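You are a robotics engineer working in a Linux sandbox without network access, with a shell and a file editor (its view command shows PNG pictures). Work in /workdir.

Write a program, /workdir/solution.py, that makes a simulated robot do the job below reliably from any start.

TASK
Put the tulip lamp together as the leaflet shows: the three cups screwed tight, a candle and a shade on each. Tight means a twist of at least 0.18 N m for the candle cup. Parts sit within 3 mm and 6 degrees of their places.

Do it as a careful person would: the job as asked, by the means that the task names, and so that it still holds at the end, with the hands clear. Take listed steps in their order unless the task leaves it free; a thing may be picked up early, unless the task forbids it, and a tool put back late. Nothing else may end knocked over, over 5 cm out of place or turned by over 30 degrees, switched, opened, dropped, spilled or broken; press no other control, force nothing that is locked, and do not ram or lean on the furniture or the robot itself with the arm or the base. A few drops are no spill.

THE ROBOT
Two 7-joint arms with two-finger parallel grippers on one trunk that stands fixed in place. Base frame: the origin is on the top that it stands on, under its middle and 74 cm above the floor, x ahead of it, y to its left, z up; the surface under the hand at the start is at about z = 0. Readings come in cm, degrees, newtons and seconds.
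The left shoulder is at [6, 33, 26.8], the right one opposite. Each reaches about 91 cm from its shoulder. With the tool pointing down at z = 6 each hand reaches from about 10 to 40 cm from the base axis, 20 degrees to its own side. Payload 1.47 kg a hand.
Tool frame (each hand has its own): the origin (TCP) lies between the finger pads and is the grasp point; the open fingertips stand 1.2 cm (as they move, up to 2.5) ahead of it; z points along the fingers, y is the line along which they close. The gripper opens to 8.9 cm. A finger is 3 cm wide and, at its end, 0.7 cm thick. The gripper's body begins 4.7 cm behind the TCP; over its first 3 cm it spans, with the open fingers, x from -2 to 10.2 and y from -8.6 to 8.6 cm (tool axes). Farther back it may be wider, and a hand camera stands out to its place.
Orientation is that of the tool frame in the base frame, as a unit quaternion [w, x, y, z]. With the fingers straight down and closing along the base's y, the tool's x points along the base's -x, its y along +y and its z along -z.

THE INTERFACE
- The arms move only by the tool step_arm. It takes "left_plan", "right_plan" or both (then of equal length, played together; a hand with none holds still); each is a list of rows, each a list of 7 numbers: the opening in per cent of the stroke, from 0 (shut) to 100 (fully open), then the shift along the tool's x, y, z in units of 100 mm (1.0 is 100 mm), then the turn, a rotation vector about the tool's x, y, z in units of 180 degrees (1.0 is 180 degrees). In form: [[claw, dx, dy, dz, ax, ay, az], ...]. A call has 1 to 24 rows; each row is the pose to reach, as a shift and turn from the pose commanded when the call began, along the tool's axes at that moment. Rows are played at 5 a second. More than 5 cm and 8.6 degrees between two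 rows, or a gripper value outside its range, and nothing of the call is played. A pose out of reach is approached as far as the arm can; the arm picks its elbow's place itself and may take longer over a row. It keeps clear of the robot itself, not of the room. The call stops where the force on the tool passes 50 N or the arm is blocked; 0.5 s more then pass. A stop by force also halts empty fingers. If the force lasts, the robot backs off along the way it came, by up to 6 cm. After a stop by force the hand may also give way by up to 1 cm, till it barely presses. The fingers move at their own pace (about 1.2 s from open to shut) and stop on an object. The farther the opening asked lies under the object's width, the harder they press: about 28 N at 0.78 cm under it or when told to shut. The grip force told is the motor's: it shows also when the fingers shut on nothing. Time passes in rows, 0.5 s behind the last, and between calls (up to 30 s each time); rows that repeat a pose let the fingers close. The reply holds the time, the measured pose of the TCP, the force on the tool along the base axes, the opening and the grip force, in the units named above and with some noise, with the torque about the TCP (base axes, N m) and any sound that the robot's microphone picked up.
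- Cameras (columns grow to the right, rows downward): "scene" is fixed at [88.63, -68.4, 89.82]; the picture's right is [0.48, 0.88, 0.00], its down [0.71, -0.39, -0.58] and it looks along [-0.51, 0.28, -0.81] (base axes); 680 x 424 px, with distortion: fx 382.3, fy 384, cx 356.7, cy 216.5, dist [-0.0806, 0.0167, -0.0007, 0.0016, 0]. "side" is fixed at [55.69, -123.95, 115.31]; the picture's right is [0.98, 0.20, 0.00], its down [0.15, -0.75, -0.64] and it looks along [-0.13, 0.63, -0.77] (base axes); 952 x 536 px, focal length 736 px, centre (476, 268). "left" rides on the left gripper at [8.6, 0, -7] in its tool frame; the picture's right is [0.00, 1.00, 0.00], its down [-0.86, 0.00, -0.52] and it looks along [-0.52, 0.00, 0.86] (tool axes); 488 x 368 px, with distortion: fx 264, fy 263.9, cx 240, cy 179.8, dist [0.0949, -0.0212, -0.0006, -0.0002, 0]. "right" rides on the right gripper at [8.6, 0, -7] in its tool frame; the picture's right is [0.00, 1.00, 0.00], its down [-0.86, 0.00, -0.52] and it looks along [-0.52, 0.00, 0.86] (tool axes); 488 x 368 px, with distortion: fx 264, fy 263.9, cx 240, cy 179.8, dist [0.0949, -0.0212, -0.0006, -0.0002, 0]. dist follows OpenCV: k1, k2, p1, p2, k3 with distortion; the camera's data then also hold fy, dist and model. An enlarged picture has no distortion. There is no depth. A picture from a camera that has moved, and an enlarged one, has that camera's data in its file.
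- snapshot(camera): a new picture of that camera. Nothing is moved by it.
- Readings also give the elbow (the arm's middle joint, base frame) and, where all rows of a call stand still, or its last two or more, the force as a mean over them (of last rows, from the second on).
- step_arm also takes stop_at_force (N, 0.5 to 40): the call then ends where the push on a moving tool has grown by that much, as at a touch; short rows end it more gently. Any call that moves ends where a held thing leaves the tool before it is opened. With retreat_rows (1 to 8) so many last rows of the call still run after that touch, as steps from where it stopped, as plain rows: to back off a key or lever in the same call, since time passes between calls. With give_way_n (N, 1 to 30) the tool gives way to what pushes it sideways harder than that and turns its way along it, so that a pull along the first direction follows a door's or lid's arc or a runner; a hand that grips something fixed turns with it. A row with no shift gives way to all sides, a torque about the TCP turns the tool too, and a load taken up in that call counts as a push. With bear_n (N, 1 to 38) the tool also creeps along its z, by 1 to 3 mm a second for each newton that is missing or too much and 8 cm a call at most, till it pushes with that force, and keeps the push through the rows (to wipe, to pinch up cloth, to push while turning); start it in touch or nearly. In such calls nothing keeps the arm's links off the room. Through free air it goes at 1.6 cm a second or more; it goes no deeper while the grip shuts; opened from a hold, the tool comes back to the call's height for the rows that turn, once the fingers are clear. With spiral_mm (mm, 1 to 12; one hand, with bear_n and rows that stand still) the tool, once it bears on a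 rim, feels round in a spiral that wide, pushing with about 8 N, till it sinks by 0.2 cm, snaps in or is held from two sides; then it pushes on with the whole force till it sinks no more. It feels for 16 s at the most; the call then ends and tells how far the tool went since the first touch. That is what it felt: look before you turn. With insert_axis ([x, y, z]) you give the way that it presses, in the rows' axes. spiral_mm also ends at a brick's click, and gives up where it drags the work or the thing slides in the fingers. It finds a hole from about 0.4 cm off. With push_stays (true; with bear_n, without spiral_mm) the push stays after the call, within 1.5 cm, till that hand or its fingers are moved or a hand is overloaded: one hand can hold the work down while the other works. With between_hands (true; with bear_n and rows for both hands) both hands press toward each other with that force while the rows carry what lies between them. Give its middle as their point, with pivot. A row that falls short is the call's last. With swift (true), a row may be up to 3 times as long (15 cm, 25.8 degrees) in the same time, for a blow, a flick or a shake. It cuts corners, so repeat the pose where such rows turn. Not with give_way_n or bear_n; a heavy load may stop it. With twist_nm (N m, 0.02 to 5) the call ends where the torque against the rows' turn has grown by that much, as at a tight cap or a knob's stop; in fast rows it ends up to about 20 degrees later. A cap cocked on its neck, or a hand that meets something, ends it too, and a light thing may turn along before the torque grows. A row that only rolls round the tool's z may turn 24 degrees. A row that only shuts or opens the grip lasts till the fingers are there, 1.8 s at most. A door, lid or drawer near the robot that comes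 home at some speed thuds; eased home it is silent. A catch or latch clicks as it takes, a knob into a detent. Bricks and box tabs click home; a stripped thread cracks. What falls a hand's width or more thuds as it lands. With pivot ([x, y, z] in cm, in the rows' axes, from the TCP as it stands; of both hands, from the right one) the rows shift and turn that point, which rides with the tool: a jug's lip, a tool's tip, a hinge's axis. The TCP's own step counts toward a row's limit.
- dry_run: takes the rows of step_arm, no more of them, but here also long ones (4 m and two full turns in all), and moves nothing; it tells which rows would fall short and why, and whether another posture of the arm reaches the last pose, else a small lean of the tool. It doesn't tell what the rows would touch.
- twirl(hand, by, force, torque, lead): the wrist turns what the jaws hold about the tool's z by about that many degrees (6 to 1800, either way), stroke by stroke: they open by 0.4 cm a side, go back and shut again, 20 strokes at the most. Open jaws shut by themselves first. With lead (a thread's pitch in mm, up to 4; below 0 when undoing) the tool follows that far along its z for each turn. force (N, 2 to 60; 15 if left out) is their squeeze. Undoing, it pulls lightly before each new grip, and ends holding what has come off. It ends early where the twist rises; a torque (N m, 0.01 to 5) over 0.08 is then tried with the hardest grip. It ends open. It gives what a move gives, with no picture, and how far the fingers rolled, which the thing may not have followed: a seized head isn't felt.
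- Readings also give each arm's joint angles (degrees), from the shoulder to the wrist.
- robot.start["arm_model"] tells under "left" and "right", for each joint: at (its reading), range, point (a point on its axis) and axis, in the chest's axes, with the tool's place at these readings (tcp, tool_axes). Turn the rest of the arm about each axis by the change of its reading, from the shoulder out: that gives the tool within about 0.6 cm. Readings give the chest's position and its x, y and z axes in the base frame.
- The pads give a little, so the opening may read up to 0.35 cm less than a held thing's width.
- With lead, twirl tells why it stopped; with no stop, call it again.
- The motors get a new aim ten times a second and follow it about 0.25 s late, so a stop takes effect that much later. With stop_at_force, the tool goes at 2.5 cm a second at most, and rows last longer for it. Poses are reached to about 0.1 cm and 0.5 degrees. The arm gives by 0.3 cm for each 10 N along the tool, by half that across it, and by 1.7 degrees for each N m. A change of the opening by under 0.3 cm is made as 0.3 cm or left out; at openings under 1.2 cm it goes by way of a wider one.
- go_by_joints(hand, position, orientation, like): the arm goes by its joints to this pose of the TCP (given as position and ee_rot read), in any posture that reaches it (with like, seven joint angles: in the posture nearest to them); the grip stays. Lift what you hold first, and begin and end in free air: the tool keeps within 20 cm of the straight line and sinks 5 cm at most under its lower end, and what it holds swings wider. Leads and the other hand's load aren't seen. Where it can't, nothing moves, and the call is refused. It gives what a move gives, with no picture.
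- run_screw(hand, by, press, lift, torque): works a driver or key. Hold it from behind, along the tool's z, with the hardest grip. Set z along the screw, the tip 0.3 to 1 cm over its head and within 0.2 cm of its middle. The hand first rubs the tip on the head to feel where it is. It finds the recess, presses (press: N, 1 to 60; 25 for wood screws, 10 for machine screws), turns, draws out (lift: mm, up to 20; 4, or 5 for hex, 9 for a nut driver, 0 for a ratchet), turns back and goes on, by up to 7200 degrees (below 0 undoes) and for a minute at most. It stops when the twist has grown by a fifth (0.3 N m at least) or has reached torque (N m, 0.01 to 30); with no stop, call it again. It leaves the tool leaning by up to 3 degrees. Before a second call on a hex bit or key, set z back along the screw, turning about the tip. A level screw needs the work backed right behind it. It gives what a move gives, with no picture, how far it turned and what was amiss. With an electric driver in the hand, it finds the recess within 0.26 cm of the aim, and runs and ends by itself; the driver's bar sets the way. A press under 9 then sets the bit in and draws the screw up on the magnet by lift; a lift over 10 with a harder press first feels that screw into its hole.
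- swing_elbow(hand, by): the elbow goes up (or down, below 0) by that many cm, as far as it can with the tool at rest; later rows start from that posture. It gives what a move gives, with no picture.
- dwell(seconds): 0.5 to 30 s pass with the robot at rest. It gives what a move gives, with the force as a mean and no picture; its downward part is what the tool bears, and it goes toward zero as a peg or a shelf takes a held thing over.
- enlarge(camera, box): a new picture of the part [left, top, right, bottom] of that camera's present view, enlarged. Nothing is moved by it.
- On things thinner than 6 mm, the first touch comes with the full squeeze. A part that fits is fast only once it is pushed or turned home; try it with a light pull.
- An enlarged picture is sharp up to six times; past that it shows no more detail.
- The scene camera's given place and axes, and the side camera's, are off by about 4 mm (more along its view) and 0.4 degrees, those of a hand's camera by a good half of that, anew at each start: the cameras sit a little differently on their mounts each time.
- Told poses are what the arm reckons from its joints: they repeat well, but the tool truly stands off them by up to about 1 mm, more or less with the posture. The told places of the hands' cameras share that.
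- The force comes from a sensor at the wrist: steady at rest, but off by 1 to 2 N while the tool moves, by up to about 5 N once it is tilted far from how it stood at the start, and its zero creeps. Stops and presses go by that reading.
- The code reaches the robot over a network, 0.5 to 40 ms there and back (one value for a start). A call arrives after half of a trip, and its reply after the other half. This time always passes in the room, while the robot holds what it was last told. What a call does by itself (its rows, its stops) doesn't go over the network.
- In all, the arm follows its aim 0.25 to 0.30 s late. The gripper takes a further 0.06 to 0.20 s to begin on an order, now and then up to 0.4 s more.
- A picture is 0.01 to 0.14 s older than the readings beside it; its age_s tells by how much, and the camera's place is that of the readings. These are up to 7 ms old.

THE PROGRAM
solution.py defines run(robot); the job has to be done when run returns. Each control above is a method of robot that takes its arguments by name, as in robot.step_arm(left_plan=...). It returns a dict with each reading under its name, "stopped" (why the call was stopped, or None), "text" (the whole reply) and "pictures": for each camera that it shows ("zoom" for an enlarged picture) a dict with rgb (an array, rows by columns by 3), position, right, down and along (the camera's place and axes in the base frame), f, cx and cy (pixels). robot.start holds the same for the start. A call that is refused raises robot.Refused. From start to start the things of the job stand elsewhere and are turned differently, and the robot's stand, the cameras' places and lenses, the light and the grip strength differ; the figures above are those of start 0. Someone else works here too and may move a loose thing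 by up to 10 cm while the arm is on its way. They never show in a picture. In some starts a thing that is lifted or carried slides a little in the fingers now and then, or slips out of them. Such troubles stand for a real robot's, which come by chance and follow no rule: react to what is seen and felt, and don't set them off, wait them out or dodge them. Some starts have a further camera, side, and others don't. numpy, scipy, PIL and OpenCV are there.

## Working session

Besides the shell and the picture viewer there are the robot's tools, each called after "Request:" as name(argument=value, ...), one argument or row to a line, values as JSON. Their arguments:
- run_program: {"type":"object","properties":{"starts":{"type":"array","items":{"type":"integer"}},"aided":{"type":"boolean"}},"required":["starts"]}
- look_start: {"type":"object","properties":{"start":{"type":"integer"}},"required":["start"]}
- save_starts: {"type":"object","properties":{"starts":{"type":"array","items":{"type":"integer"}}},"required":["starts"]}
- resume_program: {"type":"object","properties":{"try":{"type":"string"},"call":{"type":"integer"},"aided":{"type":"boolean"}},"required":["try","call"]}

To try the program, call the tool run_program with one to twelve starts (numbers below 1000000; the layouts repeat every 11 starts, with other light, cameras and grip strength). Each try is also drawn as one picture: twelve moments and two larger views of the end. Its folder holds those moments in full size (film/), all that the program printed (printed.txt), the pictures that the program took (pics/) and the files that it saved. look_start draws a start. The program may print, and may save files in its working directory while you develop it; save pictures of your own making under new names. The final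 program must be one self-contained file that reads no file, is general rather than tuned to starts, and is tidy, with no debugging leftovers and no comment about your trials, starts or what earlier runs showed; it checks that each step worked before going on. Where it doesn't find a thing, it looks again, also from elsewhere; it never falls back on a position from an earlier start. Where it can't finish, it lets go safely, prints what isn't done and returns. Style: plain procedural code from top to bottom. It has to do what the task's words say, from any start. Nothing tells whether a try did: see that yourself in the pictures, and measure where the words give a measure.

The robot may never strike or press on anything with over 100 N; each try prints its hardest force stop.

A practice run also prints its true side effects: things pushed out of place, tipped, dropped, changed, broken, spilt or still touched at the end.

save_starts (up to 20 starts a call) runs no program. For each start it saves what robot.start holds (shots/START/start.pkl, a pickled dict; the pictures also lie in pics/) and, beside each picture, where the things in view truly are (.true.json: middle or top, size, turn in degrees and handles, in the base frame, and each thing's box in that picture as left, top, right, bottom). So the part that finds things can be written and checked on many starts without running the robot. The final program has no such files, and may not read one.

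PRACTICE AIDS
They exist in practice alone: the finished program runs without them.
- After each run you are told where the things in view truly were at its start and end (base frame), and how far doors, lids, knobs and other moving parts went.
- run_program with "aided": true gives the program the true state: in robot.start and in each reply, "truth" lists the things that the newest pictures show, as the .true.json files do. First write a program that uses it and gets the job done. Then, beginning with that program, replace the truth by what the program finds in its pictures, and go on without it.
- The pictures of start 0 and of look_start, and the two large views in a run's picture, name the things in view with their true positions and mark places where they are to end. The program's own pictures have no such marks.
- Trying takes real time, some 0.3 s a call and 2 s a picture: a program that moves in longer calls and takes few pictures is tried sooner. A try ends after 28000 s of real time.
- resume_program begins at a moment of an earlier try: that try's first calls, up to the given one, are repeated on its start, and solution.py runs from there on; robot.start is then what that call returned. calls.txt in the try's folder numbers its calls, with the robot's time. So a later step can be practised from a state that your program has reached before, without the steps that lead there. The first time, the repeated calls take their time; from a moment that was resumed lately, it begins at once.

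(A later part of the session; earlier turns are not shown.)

```bash
cd /workdir; cat src/g_*.py
```

```text
# ---------------------------------------------------------------- picking up

# For a part that stands upright and is taken from above: the fingertips' height on it, and its width there.
STRAIGHT_GRIP = dict(stem=(4.35, 2.85), collar=(0.25, 3.4), branch=(0.8, 2.7), dish=(0.25, 5.45), cup=(1.45, 4.15),
                     candle=(4.0, 1.9), shade=(4.3, 5.55))
# For any other grip: the height on the part where the pads meet it, and its width there.
WAIST_GRIP = dict(stem=(2.1, 4.25), collar=(0.6, 3.4), branch=(2.2, 2.7), dish=(0.8, 5.45), cup=(1.9, 4.15),
                  candle=(3.8, 1.9), shade=(4.2, 5.6))
LEANS = ((0,), (-8, 8, -16, 16), (-24, 24, -30, 32, -35), (42, 52, 60))
LEAN_RANGE = (-35, 64)
SQUEEZE = 0.95


def grasp_pose(part, yaw, lean):
    """The tool's pose for taking the part, and the part's width between the pads."""
    R = tool_down(yaw, lean)
    if lean == 0 and upright(part):
        height, width = STRAIGHT_GRIP[part["kind"]]
        return part["p"] + (height + fingertip(width)) * Z, R, width
    height, width = WAIST_GRIP[part["kind"]]
    contact = part["p"] + height * part["R"][:, 2]
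    towards_low_corner = -np.clip(lean / 16, -1, 1) * (contact[2] < 1.5)
    p = contact - R @ [towards_low_corner, 0, fingertip(width) - 0.9]
    lowest = min((p + R @ [x, 0, fingertip(width)])[2] for x in (-1.5, 1.5))
    return p + max(0, 0.22 - lowest) * Z, R, width


def standoff(part, lean):
    """How far back along the fingers the hand waits and looks before it takes the part."""
    top = middle(part)[2] * 2
    return 7.0 if lean > 35 else max(7.0, top / 2 + 4.5)


def grasp_yaws(part):
    if part["kind"] == "branch":
        return azimuth(part["R"][:, 0]) + np.array([0, 180])
    if has_direction(part):
        return azimuth(part["R"][:, 2]) + np.array([0, 180])
    return azimuth(part["p"] - arm_base()) + np.arange(-165, 166, 15)


def righting(part, yaw, lean):
    """The lean at which to put the part down again, and how many degrees from upright it then still is."""
    axis = part["R"][:, 2]
    needed = np.degrees(np.arctan2(axis @ heading(yaw), axis[2]))
    if abs(needed) > 135:
        quarter = 95 if part["kind"] == "dish" else 92
        options = [(lean + quarter, 90), (lean - quarter, 90), (lean, 180)]
    else:
        options = [(lean + needed, 0), (lean, abs(needed) + 1)]
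    for new, left in options:
        if LEAN_RANGE[0] - 10 < new < LEAN_RANGE[1] + 10:
            return np.clip(new, *LEAN_RANGE), left


def rate_grasps(part, choices):
    """For choices of (yaw, lean): grasps that the arm can reach and approach, with the room that each has."""
    hand, grasps, poses = world["hand"], [], []
    for yaw, lean in choices:
        p, R, width = grasp_pose(part, yaw, lean)
        back = standoff(part, lean)
        grasps.append(dict(part=part, yaw=yaw, lean=lean, p=p, R=R, width=width, back=back))
        poses += [(p - share * back * R[:, 2], R) for share in (0, 0.25, 0.5, 0.75, 1)]
    q, inside = postures(hand, np.array([p for p, _ in poses]), np.array([R for _, R in poses]))
    rated = []
    for grasp, q_way, ok in zip(grasps, q.reshape(-1, 5, 7), inside.reshape(-1, 5).all(1)):
        if not ok or np.abs(np.diff(q_way, axis=0)).max() > 30:
            continue
        for spare in (2.0, 1.1):
            opening = min(grasp["width"] + spare, STROKE)
            gaps = clearance(hand, q_way, opening, ignore=part)
            room = min(gaps.min(), gaps[-1] - 0.5)
            if room > (0.6 if spare > 1.5 else 0.15):
                worth = min(room, 2.0) + 0.5 * spare - 0.004 * abs(q_way[0, 6]) - 0.02 * abs(grasp["lean"])
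                rated.append(dict(grasp, opening=opening, worth=worth))
                break
    return rated


def best_grasp(parts):
    """The best grasp on any of the parts: from straight above if possible, else one that brings it nearer to that."""
    found = []
    for leans in LEANS:
        for part in parts:
            if part["kind"] == "branch" and not upright(part):
                continue
            choices = [(yaw, lean) for yaw in grasp_yaws(part) for lean in leans
                       if not any(abs(wrap(yaw - y)) < 20 and lean == l for y, l in part.get("failed", ()))]
            for grasp in rate_grasps(part, choices) if choices else ():
                grasp["put_lean"], left = righting(part, grasp["yaw"], grasp["lean"])
                grasp["direct"] = grasp["lean"] == 0 and upright(part)
                found.append((grasp["worth"] - left + 3 * upright(part), left, grasp))
        if any(left == 0 for _, left, _ in found):
            break
    return max(found, key=lambda entry: entry[0])[2] if found else None


def confirm(part, reach):
    """Refits a loose part in a close picture; returns whether it is there."""
    view, others = close_view(middle(part), size_of(part) + reach), known_things(part)
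    fitted = settle([view], [part], others, reach)[0]
    match, share = edge_match(view, [fitted], others)
    if part["kind"] in ("stem", "dish") and abs(part["R"][2, 2]) > 0.97 and part.get("unproven", True):
        flipped = resting(part["kind"], middle(fitted), 0, 180 * upright(part))
        flipped = settle([view], [flipped], others, 1.0)[0]
        part["unproven"] = False
        if edge_match(view, [flipped], others)[0] > match + 0.06:
            part.update(p=flipped["p"], R=flipped["R"])
            return False
    debug("confirm", view, [fitted], others, match, share, (fitted["p"] - part["p"]).round(2))
    if match < 0.45 or share < 0.25:
        return False
    part.update(p=fitted["p"], R=fitted["R"])
    return True


def regrasp(grasp):
    """The same grasp on the part where it is now known to be, or None if that has no room."""
    part = grasp["part"]
    yaw = grasp["yaw"]
    if has_direction(part):
        yaw = min(grasp_yaws(part), key=lambda other: abs(wrap(other - grasp["yaw"])))
    rated = rate_grasps(part, [(yaw, grasp["lean"])])
    return dict(grasp, **rated[0]) if rated else None


def holds(width):
    return abs(float(read("opening")) - width) < 0.55 and float(read("finger_force")) > 8


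def pick(grasp):
    """Takes the part; returns whether the hand has it."""
    part = grasp["part"]

    def give_up(why, back=0.0):
        note("could not take the", part["kind"] + ":", why)
        part.setdefault("failed", []).append((grasp["yaw"], grasp["lean"]))
        if back:
            set_opening(grasp["opening"])
            go(grasp["p"] - back * grasp["R"][:, 2], grasp["R"], 2.0)
        return False

    set_opening(grasp["opening"])
    if not travel(grasp["p"] - grasp["back"] * grasp["R"][:, 2], grasp["R"]):
        return give_up("no way there")
    rest()
    update_map([wide_view(world["hand"], tiled=False)])
    if not any(t is part for t in world["loose"]):
        return False
    if not confirm(part, 0.8):
        forget(part)
        return False
    fresh = regrasp(grasp)
    if fresh is None:
        return give_up("no room for the hand")
    if abs(fresh["opening"] - grasp["opening"]) > 0.1:
        set_opening(fresh["opening"])
    grasp = fresh
    go(grasp["p"] - (grasp["back"] - 1) * grasp["R"][:, 2], grasp["R"])
    if go(grasp["p"], grasp["R"], 0.5, stop_at_force=6) or np.linalg.norm(tool_pose()[0] - grasp["p"]) > 0.4:
        return give_up("the fingers did not get down to it", grasp["back"])
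    if not confirm(part, 0.5):
        forget(part)
        return give_up("it is not between the fingers", grasp["back"])
    p, R, _ = grasp_pose(part, azimuth(grasp["R"][:, 0]), grasp["lean"])
    if level_distance(p, tool_pose()[0]) > 0.12:
        go(p, R, 0.3, stop_at_force=6)
    set_opening(grasp["width"] - SQUEEZE)
    if not holds(grasp["width"]):
        return give_up(f"the opening reads {read('opening')}", grasp["back"])
    p, R = tool_pose()
    forget(part)
    world["held"] = dict(thing(part["kind"], (part["p"] - p) @ R, R.T @ part["R"]), width=grasp["width"])
    world["held"]["p"][1] -= middle(world["held"])[1]
    go(p - grasp["back"] * R[:, 2], R, 1.5)
    return still_held()


def still_held():
    """Checks the grip; where the part has gone, opens the hand and looks for it."""
    if world["held"] and not holds(world["held"]["width"]):
        note("the", world["held"]["kind"], "has slipped out")
        world["held"] = None
        set_opening(STROKE)
        look_for_lost(tool_pose()[0])
    return world["held"] is not None


def measure_held():
    """Refits the held part in the hand; returns whether the picture shows it there."""
    before = held_things()[0]
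    p, R = tool_pose()
    x, y, z = R.T
    view = close_view(middle(before), size_of(before) + 0.5)
    ways = freedom([0.15 * x, 0.04 * y, 0.06 * z], [0.3 * x, 1.0 * y] + [1.0 * z] * (before["kind"] == "branch"))
    pads = p + (fingertip(world["held"]["width"]) - 0.7) * z
    fitted = refine([view], [before], ways, pivot=pads)
    match = edge_match(view, fitted)[0]
    if match < 0.7:
        slides = np.array([np.r_[a * x + b * z, np.radians(c) * y] for a in np.arange(-1.2, 1.21, 0.1)
                           for b in np.arange(-0.6, 1.51, 0.15) for c in range(-24, 25, 4)])
        other = [before]
        for scale in (1.0, 0.3):
            other = search([view], other, slides * scale, pivot=pads)
        other = refine([view], other, ways * 2, pivot=pads)
        if edge_match(view, other)[0] > match + 0.05:
            fitted, match = other, edge_match(view, other)[0]
    old = world["held"]["p"]
    if match > 0.45:
        world["held"].update(p=(fitted[0]["p"] - p) @ R, R=R.T @ fitted[0]["R"])
    debug("held", view, fitted, [], match, old.round(2), world["held"]["p"].round(2), np.degrees(Rotation.from_matrix(fitted[0]["R"] @ before["R"].T).as_rotvec() @ R).round(1))
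    return match > 0.45


def free_spots(kind):
    """Places on the table within easy reach, those with much room and near the hand first."""
    base, here = arm_base(), tool_pose()[0]
    spots = np.array([base + reach * heading(a) for reach in range(28, 60, 3) for a in range(-180, 180, 5)])
    spots = spots[[cv2.pointPolygonTest(world["table"], (float(x), float(y)), True) > 0 for x, y, _ in spots]]
    room = np.min([distance_to(solid, spots + 1.0 * Z) for solid in solids_of(room_things(), BULK)], 0)
    worth = np.minimum(room, 14 if kind == "branch" else 9) - 0.04 * level_distance(spots, here)
    return spots[np.argsort(-worth)][:40]


def put_down(lean):
    """Sets the held part on a free spot with the tool at this lean, and lets go."""
    hand, held = world["hand"], world["held"]
    opening = min(held["width"] + 1.4, STROKE)

    def pose_for(spot, yaw):
        R = tool_down(yaw, lean)
        part = thing(held["kind"], R @ held["p"], R @ held["R"])
        lowest = min(hull_rings(s)[..., 2].min() for s in solids_of([part]))
        return spot - middle(part) * [1, 1, 0] - lowest * Z, R

    for spot in free_spots(held["kind"]):
        for swing in (0, -30, 30, -60, 60, -90, 90):
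            yaw = azimuth(spot - arm_base()) + swing
            p, R = pose_for(spot, yaw)
            way = np.array([p, p + 3 * Z, p + 6 * Z, p - 3.5 * R[:, 2], p - 7 * R[:, 2]])
            q, inside = postures(hand, way, np.array([R] * 5))
            if not inside.all() or clearance(hand, q, opening).min() < 0.3 or clearance(hand, q[:3], opening, held).min() < 0.3:
                continue
            arrived = travel(p + 6 * Z, R)
            if not still_held():
                return
            if not arrived:
                continue
            rest()
            measure_held()
            update_map([wide_view(hand, tiled=False)])
            if clearance(hand, q, opening).min() < 0.2 or clearance(hand, q[:3], opening, held).min() < 0.2:
                continue
            axis = R @ held["R"][:, 2]
            if axis[2] > 0.9:
                lean += np.clip(np.degrees(np.arctan2(axis @ heading(yaw), axis[2])), LEAN_RANGE[0] - lean, LEAN_RANGE[1] - lean)
            p, R = pose_for(spot, yaw)
            go(p + 1.0 * Z, R, 1.5, stop_at_force=8)
            go(p - 0.15 * Z, R, 0.12, stop_at_force=3)
            if not still_held():
                return
            part = held_things()[0]
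            world["held"] = None
            set_opening(opening)
            go(tool_pose()[0] - 7 * R[:, 2], R, 1.5)
            tilt = angle_between(part["R"][:, 2], Z)
            tilt = 0 if tilt < 30 else min(FALLEN.get(part["kind"], (0,)) + (0,), key=lambda other: abs(other - tilt))
            yaw = azimuth(part["R"][:, 0]) if part["kind"] == "branch" else azimuth(part["R"][:, 2]) + 90
            world["loose"].append(resting(part["kind"], middle(part), yaw, tilt))
            return
    raise RuntimeError(f"there is no free spot for the {held['kind']}")


def fetch(kind):
    """Gets a part of this kind into the hand, upright and held from above; returns whether it did."""
    searches = 0
    for _ in range(14):
        parts = [t for t in world["loose"] if t["kind"] == kind]
        grasp = best_grasp(parts)
        if grasp is None and searches < 2 and (not parts or searches == 0):
            searches += 1
            look_for_lost(world["last_aim"])
            continue
        if grasp is None and parts:
            near = [t for t in world["loose"] if t["kind"] in STRAIGHT_GRIP and not t.get("cleared")
                    and 0 < min(level_distance(middle(t), middle(part)) for part in parts) < size_of(t) + 9]
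            grasp = best_grasp(near)
            for part in parts:
                part["failed"] = []
            if grasp is None:
                continue
        if grasp is None:
            return False
        world["last_aim"] = grasp["p"]
        note("taking the", grasp["part"]["kind"], "at", middle(grasp["part"]).round(1), "lean", grasp["lean"])
        if pick(grasp):
            if grasp["direct"] and grasp["part"]["kind"] == kind:
                return True
            put_down(grasp["put_lean"])
    return False
```

```bash
cd /workdir; cat src/h_*.py; cat dev/dbg.py dev/lib.py dev/show.py
```

```text
# ---------------------------------------------------------------- building

# Heights of the undersides on the middle post; the outer posts' are lower by DROP.
SEAT = dict(stem=2.0, collar=7.2, branch=8.4, dish=11.8, cup=12.2, candle=14.0, shade=14.6)
# Heights of the underside at which a part has to find its way onto or into something.
ENTRIES = dict(stem=(13.4, 11.8, 8.4), collar=(13.4, 11.8, 8.4), branch=(13.4, 11.8), dish=(13.4,), cup=(13.4,),
               candle=(15.8,), shade=(21.6, 15.8))
DROP = 2.4
THREAD = 0.3
TIGHT = 0.25


def seat_of(kind, post):
    """Where this part belongs: post 0 is the middle, -1 and 1 are the branch's ends."""
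    foot = world["lamp"][0]
    return dict(thing(kind, foot["p"] + post * ARM * foot["R"][:, 0] + (SEAT[kind] - DROP * abs(post)) * Z, foot["R"]),
                post=post)


def tool_for(part_p, yaw):
    """The tool's pose that has the held part upright at this point, the camera towards yaw."""
    held = world["held"]
    R = tool_down(yaw)
    R = turn_onto(R @ held["R"][:, 2], Z) @ R
    if held["kind"] == "branch":
        R = turn(Z, wrap(2 * (yaw - azimuth(R @ held["R"][:, 0]))) / 2) @ R
    return part_p - R @ held["p"], R


def side_for(post):
    """The camera's side over this post: along the branch, and outwards at its ends."""
    foot = world["lamp"][0]
    along = foot["R"][:, 0]
    return azimuth(along * (post or np.sign(along @ (foot["p"] - arm_base()) + 1e-6)))


def measure_lamp(focus):
    """Refits the lamp by what is seen round this point; returns whether it is there."""
    view, lamp = close_view(focus, 3.6), world["lamp"]
    view["focus"] = focus, 3.8
    others, pivot = world["loose"] + held_things(), lamp[0]["p"]
    ways = freedom([0.15 * X, 0.15 * Y], [1.0 * Z] if level_distance(focus, pivot) > 4 else [])
    shift = search([view], lamp, level_twists(0.8, 0.08), others)[0]["p"] - pivot
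    swing = np.cross(focus - pivot, shift)[2] / ARM ** 2
    fitted = moved(lamp, np.r_[shift - np.cross(swing * Z, focus - pivot), swing * Z], pivot)
    fitted = refine([view], fitted, ways, others, fitted[0]["p"], (0.12, 0.1, 0.06, 0.06))
    match = edge_match(view, fitted, others)[0]
    debug("lamp", view, fitted, others, match, (fitted[0]["p"] - pivot).round(2), round(azimuth(fitted[0]["R"][:, 0]), 1))
    if match > 0.45:
        world["lamp"] = fitted
    return match > 0.45


def find_lamp_again():
    """Finds the lamp where it has been moved; returns whether it did."""
    hand, offset = world["hand"], world["lamp"][0]["p"] - arm_base()
    bearing = azimuth(offset) * (1 if hand == "left" else -1)
    views = survey_views([(bearing + swing, np.linalg.norm(offset), 40, 15) for swing in (-25, 25)])
    others = world["furniture"] + held_things()
    feet = find_all(views, others, dict(foot=1)) if views else []
    if not feet:
        return False
    pivot = world["lamp"][0]["p"]
    turned = [moved(world["lamp"], np.r_[feet[0]["p"] - pivot, np.radians(a) * Z], pivot) for a in range(-40, 41, 4)]
    lamp = max(turned, key=lambda things: support(views, things, others)[0])
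    world["lamp"] = refine(views, lamp, freedom([X, Y], [3 * Z]), others, lamp[0]["p"])
    update_map(views)
    return True


def part_height():
    return held_things()[0]["p"][2]


def lower_to(height, entries):
    """Lowers the held part, slowly wherever it may meet something; returns whether nothing stopped it."""
    p, R = tool_pose()
    start, levels = part_height(), []
    level = start
    while level > height + 1e-3:
        careful = any(-0.3 < level - entry < 0.75 for entry in (*entries, height))
        level = max(height, level - (0.11 if careful else 0.45))
        levels.append(level)
    for first in range(0, len(levels), 24):
        here, axes = tool_pose()
        shifts = [(p + (level - start) * Z - here) @ axes / 10 for level in levels[first:first + 24]]
        rows = [[world["claw"][world["hand"]], *map(float, shift), 0, 0, 0] for shift in shifts]
        if call("step_arm", **{world["hand"] + "_plan": rows}, stop_at_force=4)["stopped"]:
            return False
    return True


def insert(seat, goal, entries):
    """Lowers the held part to the goal height, feeling for the way where it meets a rim; returns whether it did."""
    hand, felt = world["hand"], 0
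    idle_force = read("wrist_force")
    for _ in range(8):
        free = lower_to(goal, entries)
        if not holds(world["held"]["width"]):
            return False
        push = read("wrist_force") - idle_force
        short = part_height() - goal + 0.03 * max(push[2], 0)
        debug("lower", None, [], [], free, "short", round(short, 2), "push", push.round(1))
        if short < 0.22:
            return True
        p, R = tool_pose()
        if np.linalg.norm(push[:2]) > 1.5:
            go(p + unit(push * [1, 1, 0]) * min(0.12, 0.03 + 0.015 * np.linalg.norm(push[:2])) + 0.05 * Z, R)
        elif push[2] > 1.0:
            felt += 1
            if felt > 2:
                return False
            reply = call("step_arm", **{hand + "_plan": [[world["claw"][hand], 0, 0, 0, 0, 0, 0]]},
                 bear_n=6, spiral_mm=3, insert_axis=[float(v) for v in -Z @ R])
            debug("spiral", None, [], [], reply["stopped"], (tool_pose()[0] - p).round(2))
    return False


def check_seat(seat, yaw):
    """Looks at a post from the side above; returns the part as it stands there, or None if it isn't there."""
    rest()
    view = close_view(middle(seat), size_of(seat) + 1.2)
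    others = [t for t in known_things() if not (t["kind"] == seat["kind"] and t.get("post") == seat["post"])]
    ways = freedom([0.03 * X, 0.03 * Y, 0.3 * Z], [0.7 * X, 0.7 * Y] + [2 * Z] * (seat["kind"] == "branch"))
    part = refine([view], [seat], ways, others, seat["p"])[0]
    match = edge_match(view, [part], others)[0]
    debug("seat", view, [part], others, match, (part["p"] - seat["p"]).round(2), round(angle_between(part["R"][:, 2], Z), 1))
    if match > 0.62:
        return part
    view = close_view(middle(seat) + 3 * Z, size_of(seat) + 4.5)
    rises = [dict(seat, p=seat["p"] + rise * Z) for rise in np.arange(0, 12.1 if SEAT[seat["kind"]] < 9 else 3, 0.3)]
    fits = [refine([view], search([view], [t], level_twists(0.3, 0.1), others), ways * 4, others)[0] for t in rises]
    best = max(fits, key=lambda t: edge_match(view, [t], others)[0])
    other_match = edge_match(view, [best], others)[0]
    debug("seat2", view, [best], others, other_match, (best["p"] - seat["p"]).round(2), round(angle_between(best["R"][:, 2], Z), 1))
    if other_match > max(0.55, match + 0.08):
        return best
    return part if match > 0.45 else None


def tighten(seat):
    """Screws down the cup that stands between the fingers; returns whether the twist rose at its seat."""
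    hand = world["hand"]
    for _ in range(3):
        reply = call("twirl", hand=hand, by=1800, lead=1.0, torque=TIGHT)
        world["claw"][hand] = float(np.clip(100 * read("opening") / STROKE, 0, 100))
        rolled = float(reply.get("fingers rolled", 0))
        note("the cup was turned by", rolled, "degrees:", reply["stopped"])
        if "torque" in str(reply["stopped"]):
            return True
    return False


def install(kind, post):
    """Puts the held part on the lamp; returns whether it is seated there."""
    held, drop = world["held"], DROP * abs(post)
    entries = [entry - drop for entry in ENTRIES[kind]]
    for attempt in range(4):
        seat, yaw = seat_of(kind, post), side_for(post)
        above = seat["p"] * [1, 1, 0] + (entries[0] + (1.2 if kind == "shade" else 3.5)) * Z
        arrived = travel(*tool_for(above, yaw))
        if not still_held():
            return False
        if not arrived:
            continue
        rest()
        if not measure_held() or abs(held["R"][2, 2]) < 0.975 or abs(middle(held)[0]) > 0.9:
            note("the", kind, "does not sit well in the fingers")
            break
        if not measure_lamp(above * [1, 1, 0] + (entries[-1 if kind == "shade" else 0] - 1.3) * Z):
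            find_lamp_again()
            continue
        seat, yaw = seat_of(kind, post), side_for(post)
        go(*tool_for(seat["p"] * [1, 1, 0] + (entries[0] + 0.7) * Z, yaw), 1.0)
        goal = seat["p"][2] + dict(stem=0.1, cup=THREAD - 0.05, candle=-0.05, shade=-0.05).get(kind, 0.03)
        home = insert(seat, goal, entries)
        p, R = tool_pose()
        if not home:
            note("the", kind, "did not go down")
            if not holds(held["width"]):
                set_opening(held["width"] + 1.4)
            go(p + (entries[0] + 2 - part_height()) * Z, R, 1.0)
            if not still_held():
                return False
            continue
        offset = (held_things()[0]["p"] - p) * [1, 1, 0]
        world["held"] = None
        set_opening(held["width"] + 1.4)
        if kind == "cup":
            go(p + offset, tool_down(yaw), 0.3)
            if not tighten(seat):
                note("the cup did not get tight")
        return leave_and_check(seat)
    put_down(0)
    return False


def leave_and_check(seat):
    """Lifts the open hand off a part that it has set down, and sees whether that is in its place."""
    kind = seat["kind"]
    p, R = tool_pose()
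    top = max(seat["p"][2] + height_of(kind), 13.4 - DROP * abs(seat["post"]))
    go(p * [1, 1, 0] + (top + 5) * Z, R, 1.5)
    part = check_seat(seat, 0)
    if part is None:
        note("the", kind, "is not on the lamp")
        look_for_lost(seat["p"])
        return False
    if abs(part["p"][2] - seat["p"][2]) > 0.28 or angle_between(part["R"][:, 2], Z) > 5:
        note("the", kind, "stands", round(part["p"][2] - seat["p"][2], 2), "cm too high")
        world["loose"].append(dict(part, unproven=False))
        return False
    if kind == "branch":
        swing = np.radians(wrap(2 * (azimuth(part["R"][:, 0]) - azimuth(seat["R"][:, 0]))) / 2)
        world["lamp"] = moved(world["lamp"] + [seat], np.r_[0, 0, 0, swing * Z], seat["p"])
    else:
        world["lamp"].append(seat)
    return True


def run(robot):
    start = robot.start
    world.update(robot=robot, start=start, reading=start, model=start["arm_model"], hand="left", held=None,
                 chest=np.array(start["chest position"]), claw=dict(left=100.0, right=100.0), mount={},
                 wall=None, furniture=[], lamp=[], loose=[])
    world["lens"] = {hand: lens_of(hand) for hand in ("left", "right")}
    world["fixtures"] = [thing("trunk", [0, 0, 0])] + [thing("column", arm_base(hand)) for hand in ("left", "right")]
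    steps = [("stem", 0), ("collar", 0), ("branch", 0)]
    steps += [(kind, post) for kind in ("dish", "cup", "candle") for post in (0, -1, 1)]
    steps += [("shade", post) for post in (-1, 1, 0)]
    if not map_room():
        print("Not done: the lamp's foot was not found.")
        return
    world["last_aim"] = world["lamp"][0]["p"]
    while steps:
        kind, post = steps[0]
        if not any(fetch(kind) and install(kind, post) for _ in range(4)):
            break
        note("the", kind, "is on post", post)
        steps.pop(0)
    travel(*polar_pose(world["hand"], *PARK))
    print("Not done: " + ", ".join(f"{kind} on post {post}" for kind, post in steps) if steps else "The lamp is together.")


# ---- development only
import pickle, os
def debug(tag, view, things, others, *words):
    n = world["dbg"] = world.get("dbg", 0) + 1
    note(f"  [{n}]", tag, things[0]["kind"] if things else "", *[round(float(w), 2) if isinstance(w, float) else w for w in words])
    if view is not None:
        im = view["rgb"][:, :, ::-1].copy()
        for u, v in project(view, edges(view, things, others)[0]):
            cv2.circle(im, (int(round(u)), int(round(v))), 0, (0, 255, 0), -1)
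        cv2.imwrite(f"d{n:03d}_{tag}.jpg", im, [1, 92])
        keep = {k: v for k, v in view.items() if k in ("f", "centre", "camera", "told", "screens", "p", "R", "focus")}
        keep["png"] = cv2.imencode(".png", view["rgb"])[1]
        pickle.dump(dict(tag=tag, view=keep, things=things, others=others, tool=tool_pose(), mount=world["mount"], opening=float(read("opening")), time=world["reading"]["time"]), open(f"d{n:03d}.pkl", "wb"))
def note(*words):
    import time
    with open("log.txt", "a") as f:
        print(f"{world['reading']['time']:7.1f} ", *words, file=f)
import sys,json,glob,os,pickle,time
import numpy as np, cv2
def load(parts='abcde'):
    ns={}
    for f in sorted(glob.glob('/workdir/src/*.py')):
        if os.path.basename(f)[0] in parts: exec(compile(open(f).read(),f,'exec'),ns)
    return ns
NS=load('abcdefgh'); globals().update({k:v for k,v in NS.items() if not k.startswith('__')})
world.update(mount={},fixtures=[thing('trunk',[0,0,0]),thing('column',[6,33,0]),thing('column',[6,-33,0])],furniture=[],lamp=[],loose=[],held=None,wall=None)
RM=np.array([[0,1,0],[-0.855,0,-0.518],[-0.518,0,0.855]]).T
def shot_of(f):
    c=json.load(open(f[:-4]+'.json')); c['rgb']=cv2.imread(f)[:,:,::-1].copy(); return c
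def tool_of(c):
    R=np.column_stack([c['right'],c['down'],c['along']])@RM.T
    return np.array(c['position'])-R@[8.6,0,-7],R
def survey_views(run):
    fs=sorted(glob.glob(f'{run}/pics/*_zoom.png')); out=[]
    for i in range(0,len(fs),4):
        s=stitched([shot_of(f) for f in fs[i:i+4]])
        if out and np.allclose(s['position'],out[-1]['told'][0],atol=.1): continue
        out.append(view_of(s,'hand',finger_solids(*tool_of(s),8.89)))
    return out
KIND={'red stem':'stem','brass collar':'collar','brass branch':'branch','drip dish':'dish','white candle':'candle','tulip shade':'shade','candle cup':'cup','candle block':'block','lamp leaflet':'leaflet','lamp foot':'foot'}
def truth_things(run):
    out=[]
    for t in json.load(open(run+'/truth.json')):
        k=KIND[t['name']]; R=turn(Z,t['yaw']); p=np.array(t['centre'])*[1,1,0]
        out.append(dict(thing(k,p,R),tilt=t['tilt'],raw=t))
    return out
def draw(view,things,others=(),scale=1,img=None,col=(0,255,0)):
    im=cv2.resize(view['rgb'][:,:,::-1],None,fx=scale,fy=scale,interpolation=cv2.INTER_CUBIC) if img is None else img
    for t in things:
        P,N,sh=edges(view,[t],[o for o in list(things)+list(others) if o is not t])
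        for u,v in (project(view,P)+.5)*scale-.5: cv2.circle(im,(int(round(u)),int(round(v))),0 if scale<2 else 1,col,-1)
    return im
def logged_views(run):
    L=json.load(open(run+'/log.json')); fs=sorted(glob.glob(f'{run}/pics/*_zoom.png')); out=[]
    world.update(model=L['model'],chest=np.array(L['chest']))
    for i,e in enumerate(L['log']):
        world['reading']=dict(e['reading'],time=0)
        s=stitched([shot_of(f) for f in fs[4*i:4*i+4]])
        out.append(view_of(s,e['camera'],robot_screens(e['camera'])))
    return out
def setup(s):
    run=f'runs/012_start{s}' if isinstance(s,int) else f'runs/011_start{s}'
    T=truth_things(run); sg=[t for t in T if t['kind']=='foot'][0]['p'][1]>0
    L=json.load(open('runs/012_start%d/log.json'%(2 if sg else 1))); hand='left' if sg else 'right'
    world.update(model=L['model'],chest=np.array(L['chest']),hand=hand,reading=dict(L['log'][0]['reading'],time=0))
    F=pickle.load(open(run+'/found.pkl','rb'))
    lf=F[0]; world.update(furniture=[lf],lamp=[F[1]],loose=F[2:],wall=(lf['R'][:,1],lf['p']@lf['R'][:,1]+16))
def dbg_load(f):
    d=pickle.load(open(f,'rb')); k=d['view']; world['mount']=d['mount']
    p,R=k['told']
    shot=dict(rgb=cv2.imdecode(k['png'],1),f=k['f'],cx=k['centre'][0],cy=k['centre'][1],position=p,right=R[:,0],down=R[:,1],along=R[:,2])
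    v=view_of(shot,k['camera'],k['screens'])
    if 'focus' in k: v['focus']=k['focus']
    d['view']=v; return d
import sys; sys.path.insert(0,'dev')
from lib import *
run=sys.argv[1]; cols=int(sys.argv[2]); sc=float(sys.argv[3]); ims=[]
for n in sys.argv[4:]:
    d=dbg_load(f'{run}/d{int(n):03d}.pkl'); v=d['view']
    im=cv2.resize(v['rgb'][:,:,::-1],None,fx=sc,fy=sc,interpolation=cv2.INTER_CUBIC)
    for u,w in (project(v,edges(v,d['things'],d['others'])[0])+.5)*sc-.5: cv2.circle(im,(int(round(u)),int(round(w))),1 if sc>1.2 else 0,(0,255,0),-1)
    cv2.putText(im,n+d['tag'],(4,16),0,.5,(0,255,255),1); ims.append(im)
while len(ims)%cols: ims.append(ims[0]*0)
cv2.imwrite('pics/e.png',np.vstack([np.hstack(ims[i:i+cols]) for i in range(0,len(ims),cols)]))
```

```bash
cd /workdir; ls runs; ls runs/014_start1 | head -30; cat runs/014_start1/log.txt | head -330
```

```text
002_start10
003_start10
004_start10
005_start10
006_start10
007_start10
008_start10
009_start10
010_start10
011_start0
011_start4
011_start7
012_start1
012_start15
012_start2
012_start21
012_start5
012_start6
012_start8
012_start9
013_start1
014_start1
calls.txt
d001.pkl
d001_confirm.jpg
d002.pkl
d002_confirm.jpg
d003.pkl
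d003_held.jpg
d004.pkl
d004_lamp.jpg
d007.pkl
d007_seat.jpg
d008.pkl
d008_confirm.jpg
d009.pkl
d009_confirm.jpg
d010.pkl
d010_held.jpg
d011.pkl
d011_confirm.jpg
d012.pkl
d012_confirm.jpg
d013.pkl
d013_held.jpg
d014.pkl
d014_lamp.jpg
d018.pkl
d018_seat.jpg
d019.pkl
d019_confirm.jpg
d020.pkl
   55.1  foot at [ 35.67 -28.09] key along 135.8 mount [ 0.57  1.39  1.2  -0.19  0.1   0.01] match 0.87
   55.1  taking the stem at [ 48.3 -32.8   2.6] lean 0
   75.3    [1] confirm stem 0.86 1.0 [-0.02 -0.02  0.  ]
   79.7    [2] confirm stem 0.85 1.0 [ 0.   -0.01  0.  ]
   86.5    [3] held stem 0.86 [ 0.01 -0.01  6.85] [ 0.15 -0.03  6.72] [-0.2  0.4 -0. ]
   86.5    [4] lamp foot 0.88 [ 0.02 -0.05  0.  ] 135.8
   95.2    [5] lower  False short 6.04 push [-0.1  0.1 -0.6]
   99.7    [6] lower  False short 0.09 push [-0.1 -0.5  1.3]
  103.8    [7] seat stem 0.85 [ 0.03 -0.    0.23] 0.6
  103.8  the stem is on post 0
  103.8  taking the collar at [  9.8 -13.3   0.6] lean -16
  108.3    [8] confirm collar 0.89 1.0 [-0.01 -0.06  0.  ]
  112.6    [9] confirm collar 0.89 1.0 [0.01 0.01 0.  ]
  121.6    [10] held collar 0.85 [ 1.38 -0.    2.63] [1.34 0.1  2.65] [-0.1 -0.4 -0. ]
  129.7  taking the collar at [17.9 11.5  0.6] lean 0
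  133.0    [11] confirm collar 0.93 1.0 [ 0.01 -0.04  0.  ]
  137.3    [12] confirm collar 0.84 1.0 [0.01 0.   0.  ]
  144.8    [13] held collar 0.87 [-0.02  0.    2.69] [ 0.04 -0.05  2.71] [-0.  -1.2 -0. ]
  144.8    [14] lamp foot 0.92 [ 0.01 -0.    0.  ] 135.8
  151.0    [15] lower  False short 4.08 push [ 0.2  0.1 -0.1]
  152.3    [16] lower  False short 3.15 push [-1.9  2.1 -0.2]
  157.2    [17] lower  True short 0.04 push [-0.1  0.3  0.5]
  161.1    [18] seat collar 0.93 [0.03 0.03 0.04] 0.2
  161.1  the collar is on post 0
  161.1  taking the branch at [ 48.5 -19.8   1.7] lean 0
  165.4    [19] confirm branch 0.76 0.96 [ 0.02 -0.02  0.  ]
  169.4    [20] confirm branch 0.8 0.94 [-0.03 -0.01  0.  ]
  175.9    [21] held branch 0.74 [0.08 0.01 3.31] [ 0.07 -0.05  3.32] [ 0.1 -0.4  0.1]
  175.9    [22] lamp foot 0.0 [-0.16 -0.09  0.  ] 135.8
  187.7    [23] held branch 0.73 [ 0.07 -0.05  3.32] [ 0.08 -0.05  3.34] [ 0.1 -0.1  0. ]
  187.7    [24] lamp foot 0.82 [-0.04 -0.12  0.  ] 134.7
  193.9    [25] lower  False short 2.08 push [ 0.4  0.6 -0.5]
  194.9    [26] lower  False short 2.01 push [ 0.8  0.1 -0.2]
  197.1    [27] lower  False short 0.36 push [ 1.3  0.3 -0.5]
  198.4    [28] lower  False short 0.27 push [ 1.1  0.4 -0.5]
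  199.5    [29] lower  True short 0.2 push [2.7 1.2 1.4]
  203.2    [30] seat branch 0.75 [ 0.03  0.04 -0.03] 0.7
  203.2  the branch is on post 0
  203.2  taking the dish at [21.6 -2.5  0.6] lean 0
  208.7    [31] confirm dish 0.81 1.0 [-0.04 -0.02  0.  ]
  212.7    [32] confirm dish 0.71 1.0 [-0.01 -0.02  0.  ]
  220.6    [33] held dish 0.71 [0.01 0.   2.43] [-0.16 -0.02  2.56] [ 0.1 -1.1 -0. ]
  220.6    [34] lamp foot 0.74 [0.1  0.03 0.  ] 134.8
  224.4    [35] lower  False short 1.34 push [-0.1  0.1  0.4]
  225.5    [36] lower  False short 1.3 push [-0.3 -0.2  0.1]
  226.5    [37] lower  False short 1.26 push [-0.4 -0.3 -0.1]
  227.5    [38] lower  False short 1.25 push [-0.4  0.   0.1]
  228.4    [39] lower  False short 1.23 push [-0.5  0.1  0.3]
  229.3    [40] lower  False short 1.18 push [-0.2 -0.1  0.1]
  230.3    [41] lower  False short 1.17 push [-0.3 -0.1  0.3]
  231.2    [42] lower  False short 1.16 push [-0.2 -0.1  0.4]
  231.2  the dish did not go down
  234.3    [43] held dish 0.68 [-0.16 -0.02  2.56] [-0.29 -0.04  2.48] [ 0.1 -3.3 -0. ]
  234.3    [44] lamp foot 0.73 [-0.   -0.05  0.  ] 134.8
  239.4    [45] lower  False short 1.41 push [-0.3 -0.2  0.5]
  240.6    [46] lower  False short 1.42 push [0.  0.  0.8]
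  241.8    [47] lower  False short 1.35 push [-0.2 -0.1  0. ]
  243.0    [48] lower  False short 1.33 push [ 0.  -0.2  0.3]
  244.1    [49] lower  False short 1.33 push [ 0.1 -0.2  0.4]
  245.2    [50] lower  False short 1.2 push [ 0.  -0.2 -0.2]
  246.2    [51] lower  False short 1.17 push [ 0.1 -0.3 -0.1]
  247.1    [52] lower  False short 1.21 push [-0.7 -0.1  0.5]
  247.1  the dish did not go down
  250.1    [53] held dish 0.76 [-0.29 -0.04  2.48] [-1.07 -0.04  2.84] [  0.2 -21.1  -0. ]
  250.1  the dish does not sit well in the fingers
  254.2    [54] held dish 0.73 [-1.07 -0.04  2.84] [-1.1  -0.03  2.84] [-0.   0.3 -0. ]
  262.4  taking the dish at [ 40.7 -13.    0.6] lean 0
  266.3    [55] confirm dish 0.82 1.0 [-0.01 -0.19  0.  ]
  270.3    [56] confirm dish 0.71 1.0 [-0.19 -0.04  0.  ]
  278.6    [57] held dish 0.68 [-0.01  0.    2.45] [-0.04 -0.03  2.58] [0.1 1.1 0. ]
  278.6    [58] lamp foot 0.73 [0.04 0.02 0.  ] 134.8
  282.5    [59] lower  False short 1.47 push [0.  0.  0.8]
  283.8    [60] lower  False short 1.47 push [-0.1  0.   0.7]
  285.0    [61] lower  False short 1.36 push [-0.3  0.5  0.6]
  286.0    [62] lower  False short 1.35 push [-0.1  0.3  0.5]
  287.0    [63] lower  False short 1.35 push [0.  0.5 0.5]
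  288.1    [64] lower  False short 1.28 push [ 0.2 -0.1 -0.1]
  289.1    [65] lower  False short 1.24 push [-0.1  0.1  0. ]
  290.1    [66] lower  False short 1.22 push [ 0.2  0.1 -0.1]
  290.1  the dish did not go down
  293.1    [67] held dish 0.74 [-0.04 -0.03  2.58] [-0.94 -0.01  3.21] [  0.  -18.9  -0. ]
  293.1  the dish does not sit well in the fingers
  297.0    [68] held dish 0.73 [-0.94 -0.01  3.21] [-0.88  0.03  3.15] [-0.   0.2 -0. ]
  305.4  taking the dish at [ 40.7 -13.    0.6] lean 0
  308.9    [69] confirm dish 0.8 1.0 [0.13 0.03 0.  ]
  312.9    [70] confirm dish 0.72 1.0 [-0.04 -0.    0.  ]
  320.7    [71] held dish 0.69 [-0.07  0.    2.49] [-0.21 -0.06  2.64] [ 0.2 -0.4  0. ]
  320.7    [72] lamp foot 0.73 [-0.01 -0.03  0.  ] 134.8
  324.8    [73] lower  False short 1.41 push [-0.2  0.   0.5]
  326.0    [74] lower  False short 1.39 push [-0.8  0.4  0.2]
  327.1    [75] lower  False short 1.33 push [-0.2 -0.1 -0.4]
  328.2    [76] lower  False short 1.26 push [-0.3 -0.2 -0.2]
  329.1    [77] lower  False short 1.25 push [-0.6  0.1  0.1]
  330.0    [78] lower  False short 1.24 push [-0.4 -0.1  0.1]
  330.9    [79] lower  False short 1.21 push [-0.2 -0.2 -0.4]
  331.9    [80] lower  False short 1.19 push [-0.6  0.   0.1]
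  331.9  the dish did not go down
  334.9    [81] held dish 0.67 [-0.21 -0.06  2.64] [-0.35 -0.07  2.56] [ 0. -3.  0.]
  334.9    [82] lamp foot 0.72 [0.01 0.04 0.  ] 134.8
  339.2    [83] lower  False short 1.32 push [-0.4  0.3  0.6]
  340.2    [84] lower  False short 1.31 push [-0.3  0.4  0.4]
  341.3    [85] lower  False short 1.28 push [-0.3  0.5  0.5]
  342.2    [86] lower  False short 1.25 push [-0.2  0.2 -0.1]
  343.2    [87] lower  False short 1.25 push [-0.5  0.6  0.2]
  344.1    [88] lower  False short 1.25 push [-0.4  0.5  0.5]
  345.0    [89] lower  False short 1.15 push [0.1 0.3 0. ]
  346.0    [90] lower  False short 1.16 push [-0.5  0.5  0.4]
  346.0  the dish did not go down
  349.0    [91] held dish 0.75 [-0.35 -0.07  2.56] [-1.14 -0.05  2.96] [  0.2 -21.2  -0. ]
  349.0  the dish does not sit well in the fingers
  353.0    [92] held dish 0.72 [-1.14 -0.05  2.96] [-1.12 -0.02  2.94] [-0.1  0.7 -0. ]
  361.4  taking the dish at [ 40.7 -12.9   0.6] lean 0
  365.1    [93] confirm dish 0.81 1.0 [-0.01 -0.19  0.  ]
  369.1    [94] confirm dish 0.73 1.0 [-0.    0.16  0.  ]
  376.7    [95] held dish 0.68 [ 0.07 -0.    2.44] [-0.09 -0.05  2.56] [ 0.1 -0.9  0. ]
  376.7    [96] lamp foot 0.73 [0.01 0.03 0.  ] 134.8
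  380.7    [97] lower  False short 1.34 push [-0.3  0.   0.5]
  381.8    [98] lower  False short 1.28 push [-0.1 -0.3 -0.2]
  382.9    [99] lower  False short 1.26 push [ 0.1 -0.1  0.1]
  383.9    [100] lower  False short 1.26 push [-0.4  0.   0.6]
  384.8    [101] lower  False short 1.25 push [-0.3  0.   0.5]
  385.7    [102] lower  False short 1.24 push [-0.3 -0.1  0.6]
  386.6    [103] lower  False short 1.2 push [-0.1 -0.3  0.1]
  387.5    [104] lower  False short 1.21 push [-0.2 -0.2  0.7]
  387.5  the dish did not go down
  390.5    [105] held dish 0.69 [-0.09 -0.05  2.56] [-0.23 -0.03  2.56] [ 0.  -2.4  0. ]
  390.5    [106] lamp foot 0.73 [-0.01 -0.07  0.  ] 134.8
  394.8    [107] lower  False short 1.42 push [ 0.2 -0.4  0.9]
  396.1    [108] lower  False short 1.25 push [ 0.2 -0.1  0. ]
  397.0    [109] lower  False short 1.26 push [-0.2  0.3  0.4]
  397.9    [110] lower  False short 1.22 push [ 0.1  0.  -0.1]
  398.9    [111] lower  False short 1.12 push [0.2 0.2 0.4]
  399.9    [112] lower  False short 1.08 push [-0.5  0.4  0.5]
  400.9    [113] lower  False short 1.04 push [-0.2 -0.1  0.5]
  402.8    [114] lower  True short 0.06 push [ 0.1 -0.1  0. ]
  406.1    [115] seat dish 0.7 [-0.    0.02  0.01] 0.2
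  406.1  the dish is on post 0
  406.1  taking the dish at [13.6 -6.7  0.6] lean 0
  411.4    [116] confirm dish 0.8 1.0 [0.03 0.19 0.  ]
  415.6    [117] confirm dish 0.75 1.0 [0.01 0.   0.  ]
  424.5    [118] held dish 0.73 [0.04 0.   2.47] [ 0.67 -0.03  3.14] [  0.3 -24.1  -0.1]
  424.5  the dish does not sit well in the fingers
  428.3    [119] held dish 0.67 [ 0.67 -0.03  3.14] [-0.23 -0.    2.75] [-0.3 16.5 -0. ]
  436.9  taking the dish at [ 40.6 -12.9   0.6] lean 0
  440.1    [120] confirm dish 0.8 1.0 [-0.01 -0.21  0.  ]
  444.1    [121] confirm dish 0.7 1.0 [-0.03 -0.02  0.  ]
  450.8    [122] held dish 0.69 [-0.04  0.    2.52] [-0.14 -0.    2.64] [ 0.1  0.5 -0. ]
  450.8    [123] lamp foot 0.96 [-0.15  0.12  0.  ] 135.0
  455.6    [124] lower  True short 0.01 push [ 0.2 -0.1 -0.2]
  458.9    [125] seat dish 0.67 [ 0.02  0.01 -0.  ] 0.5
  458.9  the dish is on post -1
  458.9  taking the dish at [ 26.7 -17.2   0.6] lean -16
  464.8    [126] confirm dish 0.77 1.0 [-0.02 -0.04  0.  ]
  468.9    [127] confirm dish 0.74 1.0 [-0.02 -0.22  0.  ]
  475.0    [128] held dish 0.67 [ 1.32 -0.    2.44] [1.3  0.04 2.52] [-0.1  0.8  0. ]
  483.4  taking the dish at [ 22.1 -10.    0.6] lean 0
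  486.6    [129] confirm dish 0.8 1.0 [-0.01 -0.18  0.  ]
  490.7    [130] confirm dish 0.67 1.0 [-0.01  0.    0.  ]
  499.6    [131] held dish 0.58 [-0.1  0.   2.5] [-0.15  0.04  2.47] [-0.1 -0.6  0. ]
  499.6    [132] lamp foot 0.95 [ 0.03 -0.01  0.  ] 135.4
  505.2    [133] lower  True short 0.03 push [0.1 0.  0.7]
  508.5    [134] seat dish 0.71 [ 0.03 -0.    0.  ] 0.2
  508.5  the dish is on post 1
  508.5  taking the cup at [32.1 -5.5  1.8] lean 0
  514.8    [135] confirm cup 0.94 1.0 [-0.01 -0.04  0.  ]
  519.0    [136] confirm cup 0.93 1.0 [ 0.   -0.01  0.  ]
  526.7    [137] held cup 0.87 [ 0.01 -0.01  3.77] [ 0.11 -0.09  3.62] [ 0.  -0.6  0. ]
  526.7    [138] lamp foot 0.71 [ 0.09 -0.05  0.  ] 135.4
  531.5    [139] lower  False short 0.21 push [1.1 0.3 0.3]
  599.3  the cup was turned by 1050.0 degrees: None
  624.0  the cup was turned by 47.0 degrees: the twist at the wrist rose to the torque asked for
  626.4    [140] seat cup 0.9 [0.   0.05 0.1 ] 1.2
  626.4  the cup is on post 0
  626.4  taking the cup at [  2.7 -19.    1.8] lean -30
  628.4  could not take the cup: no way there
  628.4  taking the cup at [  2.7 -19.    1.8] lean -35
  630.6  could not take the cup: no way there
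  630.6  taking the cup at [9.5 4.  1.8] lean -35
  637.4    [141] confirm cup 0.91 1.0 [-0.02 -0.07  0.  ]
  641.5    [142] confirm cup 0.85 1.0 [-0.07 -0.03  0.  ]
  646.4    [143] held cup 0.85 [1.02 0.   2.99] [1.06 0.09 2.96] [ 0.  -0.3 -0. ]
  654.6  taking the cup at [12.9  6.4  1.8] lean 0
  658.5    [144] confirm cup 0.94 1.0 [ 0.   -0.03  0.  ]
  662.5    [145] confirm cup 0.91 1.0 [0.01 0.03 0.  ]
  672.8    [146] held cup 0.85 [0.04 0.01 3.81] [ 0.2  -0.03  3.66] [-0.  -0.7 -0. ]
  672.8    [147] lamp foot 0.68 [ 0.06 -0.04  0.  ] 135.0
  677.5    [148] lower  False short 0.21 push [-0.1  0.   1.2]
  746.8  the cup was turned by 1020.0 degrees: None
  770.6  the cup was turned by 63.0 degrees: the twist at the wrist rose to the torque asked for
  773.0    [149] seat cup 0.89 [-0.08  0.02  0.09] 0.2
  773.0  the cup is on post -1
  773.0  taking the cup at [  2.7 -18.8   1.8] lean -35
  780.9    [150] confirm cup 0.92 1.0 [-0.04 -0.06  0.  ]
  784.8    [151] confirm cup 0.87 1.0 [0.02 0.   0.  ]
  792.3    [152] held cup 0.87 [ 1.14 -0.01  3.04] [1.1  0.05 3.09] [0.2 1.6 0. ]
  800.5  taking the cup at [13.3 -5.9  1.8] lean 0
  804.3    [153] confirm cup 0.95 1.0 [-0.   -0.01  0.  ]
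  808.2    [154] confirm cup 0.91 1.0 [0.01 0.   0.  ]
  818.1    [155] held cup 0.86 [0.04 0.01 3.8 ] [-0.21  0.07  3.87] [-0.  -0.6 -0. ]
  818.1    [156] lamp foot 0.7 [-0.11  0.12  0.  ] 135.4
  823.3    [157] lower  False short 0.02 push [0.3 0.  0.9]
  899.9  the cup was turned by 1082.0 degrees: the twist at the wrist rose to the torque asked for
  902.3    [158] seat cup 0.93 [-0.02  0.01  0.13] 0.9
  902.3  the cup is on post 1
  902.3  taking the candle at [ 66.  -59.    3.5] lean 0
  909.4    [159] confirm candle 0.93 1.0 [-0.01 -0.01  0.  ]
  914.6    [160] confirm candle 0.92 1.0 [ 0.01 -0.01  0.  ]
  923.2    [161] held candle 0.88 [0.02 0.01 6.43] [ 0.06 -0.02  6.38] [-0.4  0.8 -0. ]
  923.2    [162] lamp foot 0.82 [-0.01  0.04  0.  ] 135.4
  927.6    [163] lower  False short 1.61 push [ 0.1 -0.6 -0.2]
  929.9    [164] lower  True short 0.12 push [ 1.1 -0.6  1. ]
  933.4    [165] seat candle 0.95 [ 0.02 -0.01  0.21] 0.6
  933.4  the candle is on post 0
  933.4  taking the candle at [ 28.8 -43.8   3.5] lean 0
  938.4    [166] confirm candle 0.94 1.0 [-0.02 -0.01  0.  ]
  942.6    [167] confirm candle 0.84 1.0 [ 0.05 -0.03  0.  ]
  949.5    [168] held candle 0.9 [ 0.05 -0.02  6.47] [ 0.1  -0.04  6.37] [-0.1 -0.2 -0. ]
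  949.5    [169] lamp foot 0.83 [-0.03  0.03  0.  ] 135.0
  953.9    [170] lower  False short 1.17 push [ 0.6 -0.2 -0.5]
  956.0    [171] lower  True short 0.21 push [ 2.3 -1.7  1.3]
  959.7    [172] seat candle 0.96 [ 0.02 -0.01  0.2 ] 0.8
  959.7  the candle is on post -1
  959.7  taking the candle at [ 67.7 -22.9   3.5] lean 0
  964.4    [173] confirm candle 0.98 1.0 [-0.02 -0.    0.  ]
  969.6    [174] confirm candle 0.93 1.0 [-0. -0.  0.]
  979.3    [175] held candle 0.91 [-0.01  0.    6.41] [-0.12  0.1   6.33] [-0.4  0.2  0. ]
  979.3    [176] lamp foot 0.81 [-0.02  0.01  0.  ] 135.8
  983.3    [177] lower  False short 1.68 push [-0.1 -0.1  0.6]
  984.6    [178] lower  False short 1.1 push [ 0.1  0.2 -0.2]
  986.6    [179] lower  True short 0.19 push [-0.4 -0.5  2.7]
  990.0    [180] seat candle 0.94 [-0.01  0.01  0.2 ] 0.5
  990.0  the candle is on post 1
  990.0  taking the shade at [ 67.5 -43.9   4.2] lean 0
  996.6    [181] confirm shade 0.88 1.0 [0.04 0.22 0.  ]
 1001.3    [182] confirm shade 0.83 0.94 [ 0.01 -0.05  0.  ]
 1009.0    [183] held shade 0.79 [-0.08 -0.01  6.47] [-0.09 -0.08  6.47] [ 0.3 -0.1 -0. ]
 1009.0    [184] lamp foot 0.87 [ 0.01 -0.03  0.  ] 135.3
 1017.8    [185] lower  True short 0.05 push [0.2 0.2 0.4]
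 1021.5    [186] seat shade 0.85 [ 0.03 -0.03  0.13] 0.6
 1021.5  the shade is on post -1
 1021.5  taking the shade at [ 55.8 -39.3   4.2] lean 0
 1026.4    [187] confirm shade 0.86 1.0 [-0.2  -0.19  0.  ]
 1031.0    [188] confirm shade 0.83 0.93 [0.06 0.03 0.  ]
 1040.1    [189] held shade 0.74 [-0.07 -0.01  6.48] [-0.21  0.02  6.43] [-0. -1.  0.]
 1040.1    [190] lamp foot 0.85 [ 0.07 -0.08  0.  ] 135.4
 1048.3    [191] lower  False short 0.89 push [-0.2  0.1  0. ]
 1050.1    [192] lower  False short 0.15 push [-1.1  0.7  0.6]
 1053.8    [193] seat shade 0.78 [-0.01  0.    0.06] 0.5
 1053.8  the shade is on post 1
 1053.8  taking the shade at [ 43.1 -56.2   4.2] lean 0
 1059.8    [194] confirm shade 0.88 1.0 [-0.02  0.02  0.  ]
 1064.4    [195] confirm shade 0.82 0.89 [-0.14  0.16  0.  ]
 1074.1    [196] held shade 0.79 [-0.09 -0.02  6.49] [ 0.1  -0.05  6.43] [ 0.5  0.5 -0. ]
 1074.1    [197] lamp foot 0.86 [-0.05  0.06  0.  ] 135.4
 1083.0    [198] lower  True short 0.19 push [-0.5 -0.2  2.8]
 1086.7    [199] seat shade 0.86 [-0.    0.    0.03] 0.7
 1086.7  the shade is on post 0
```

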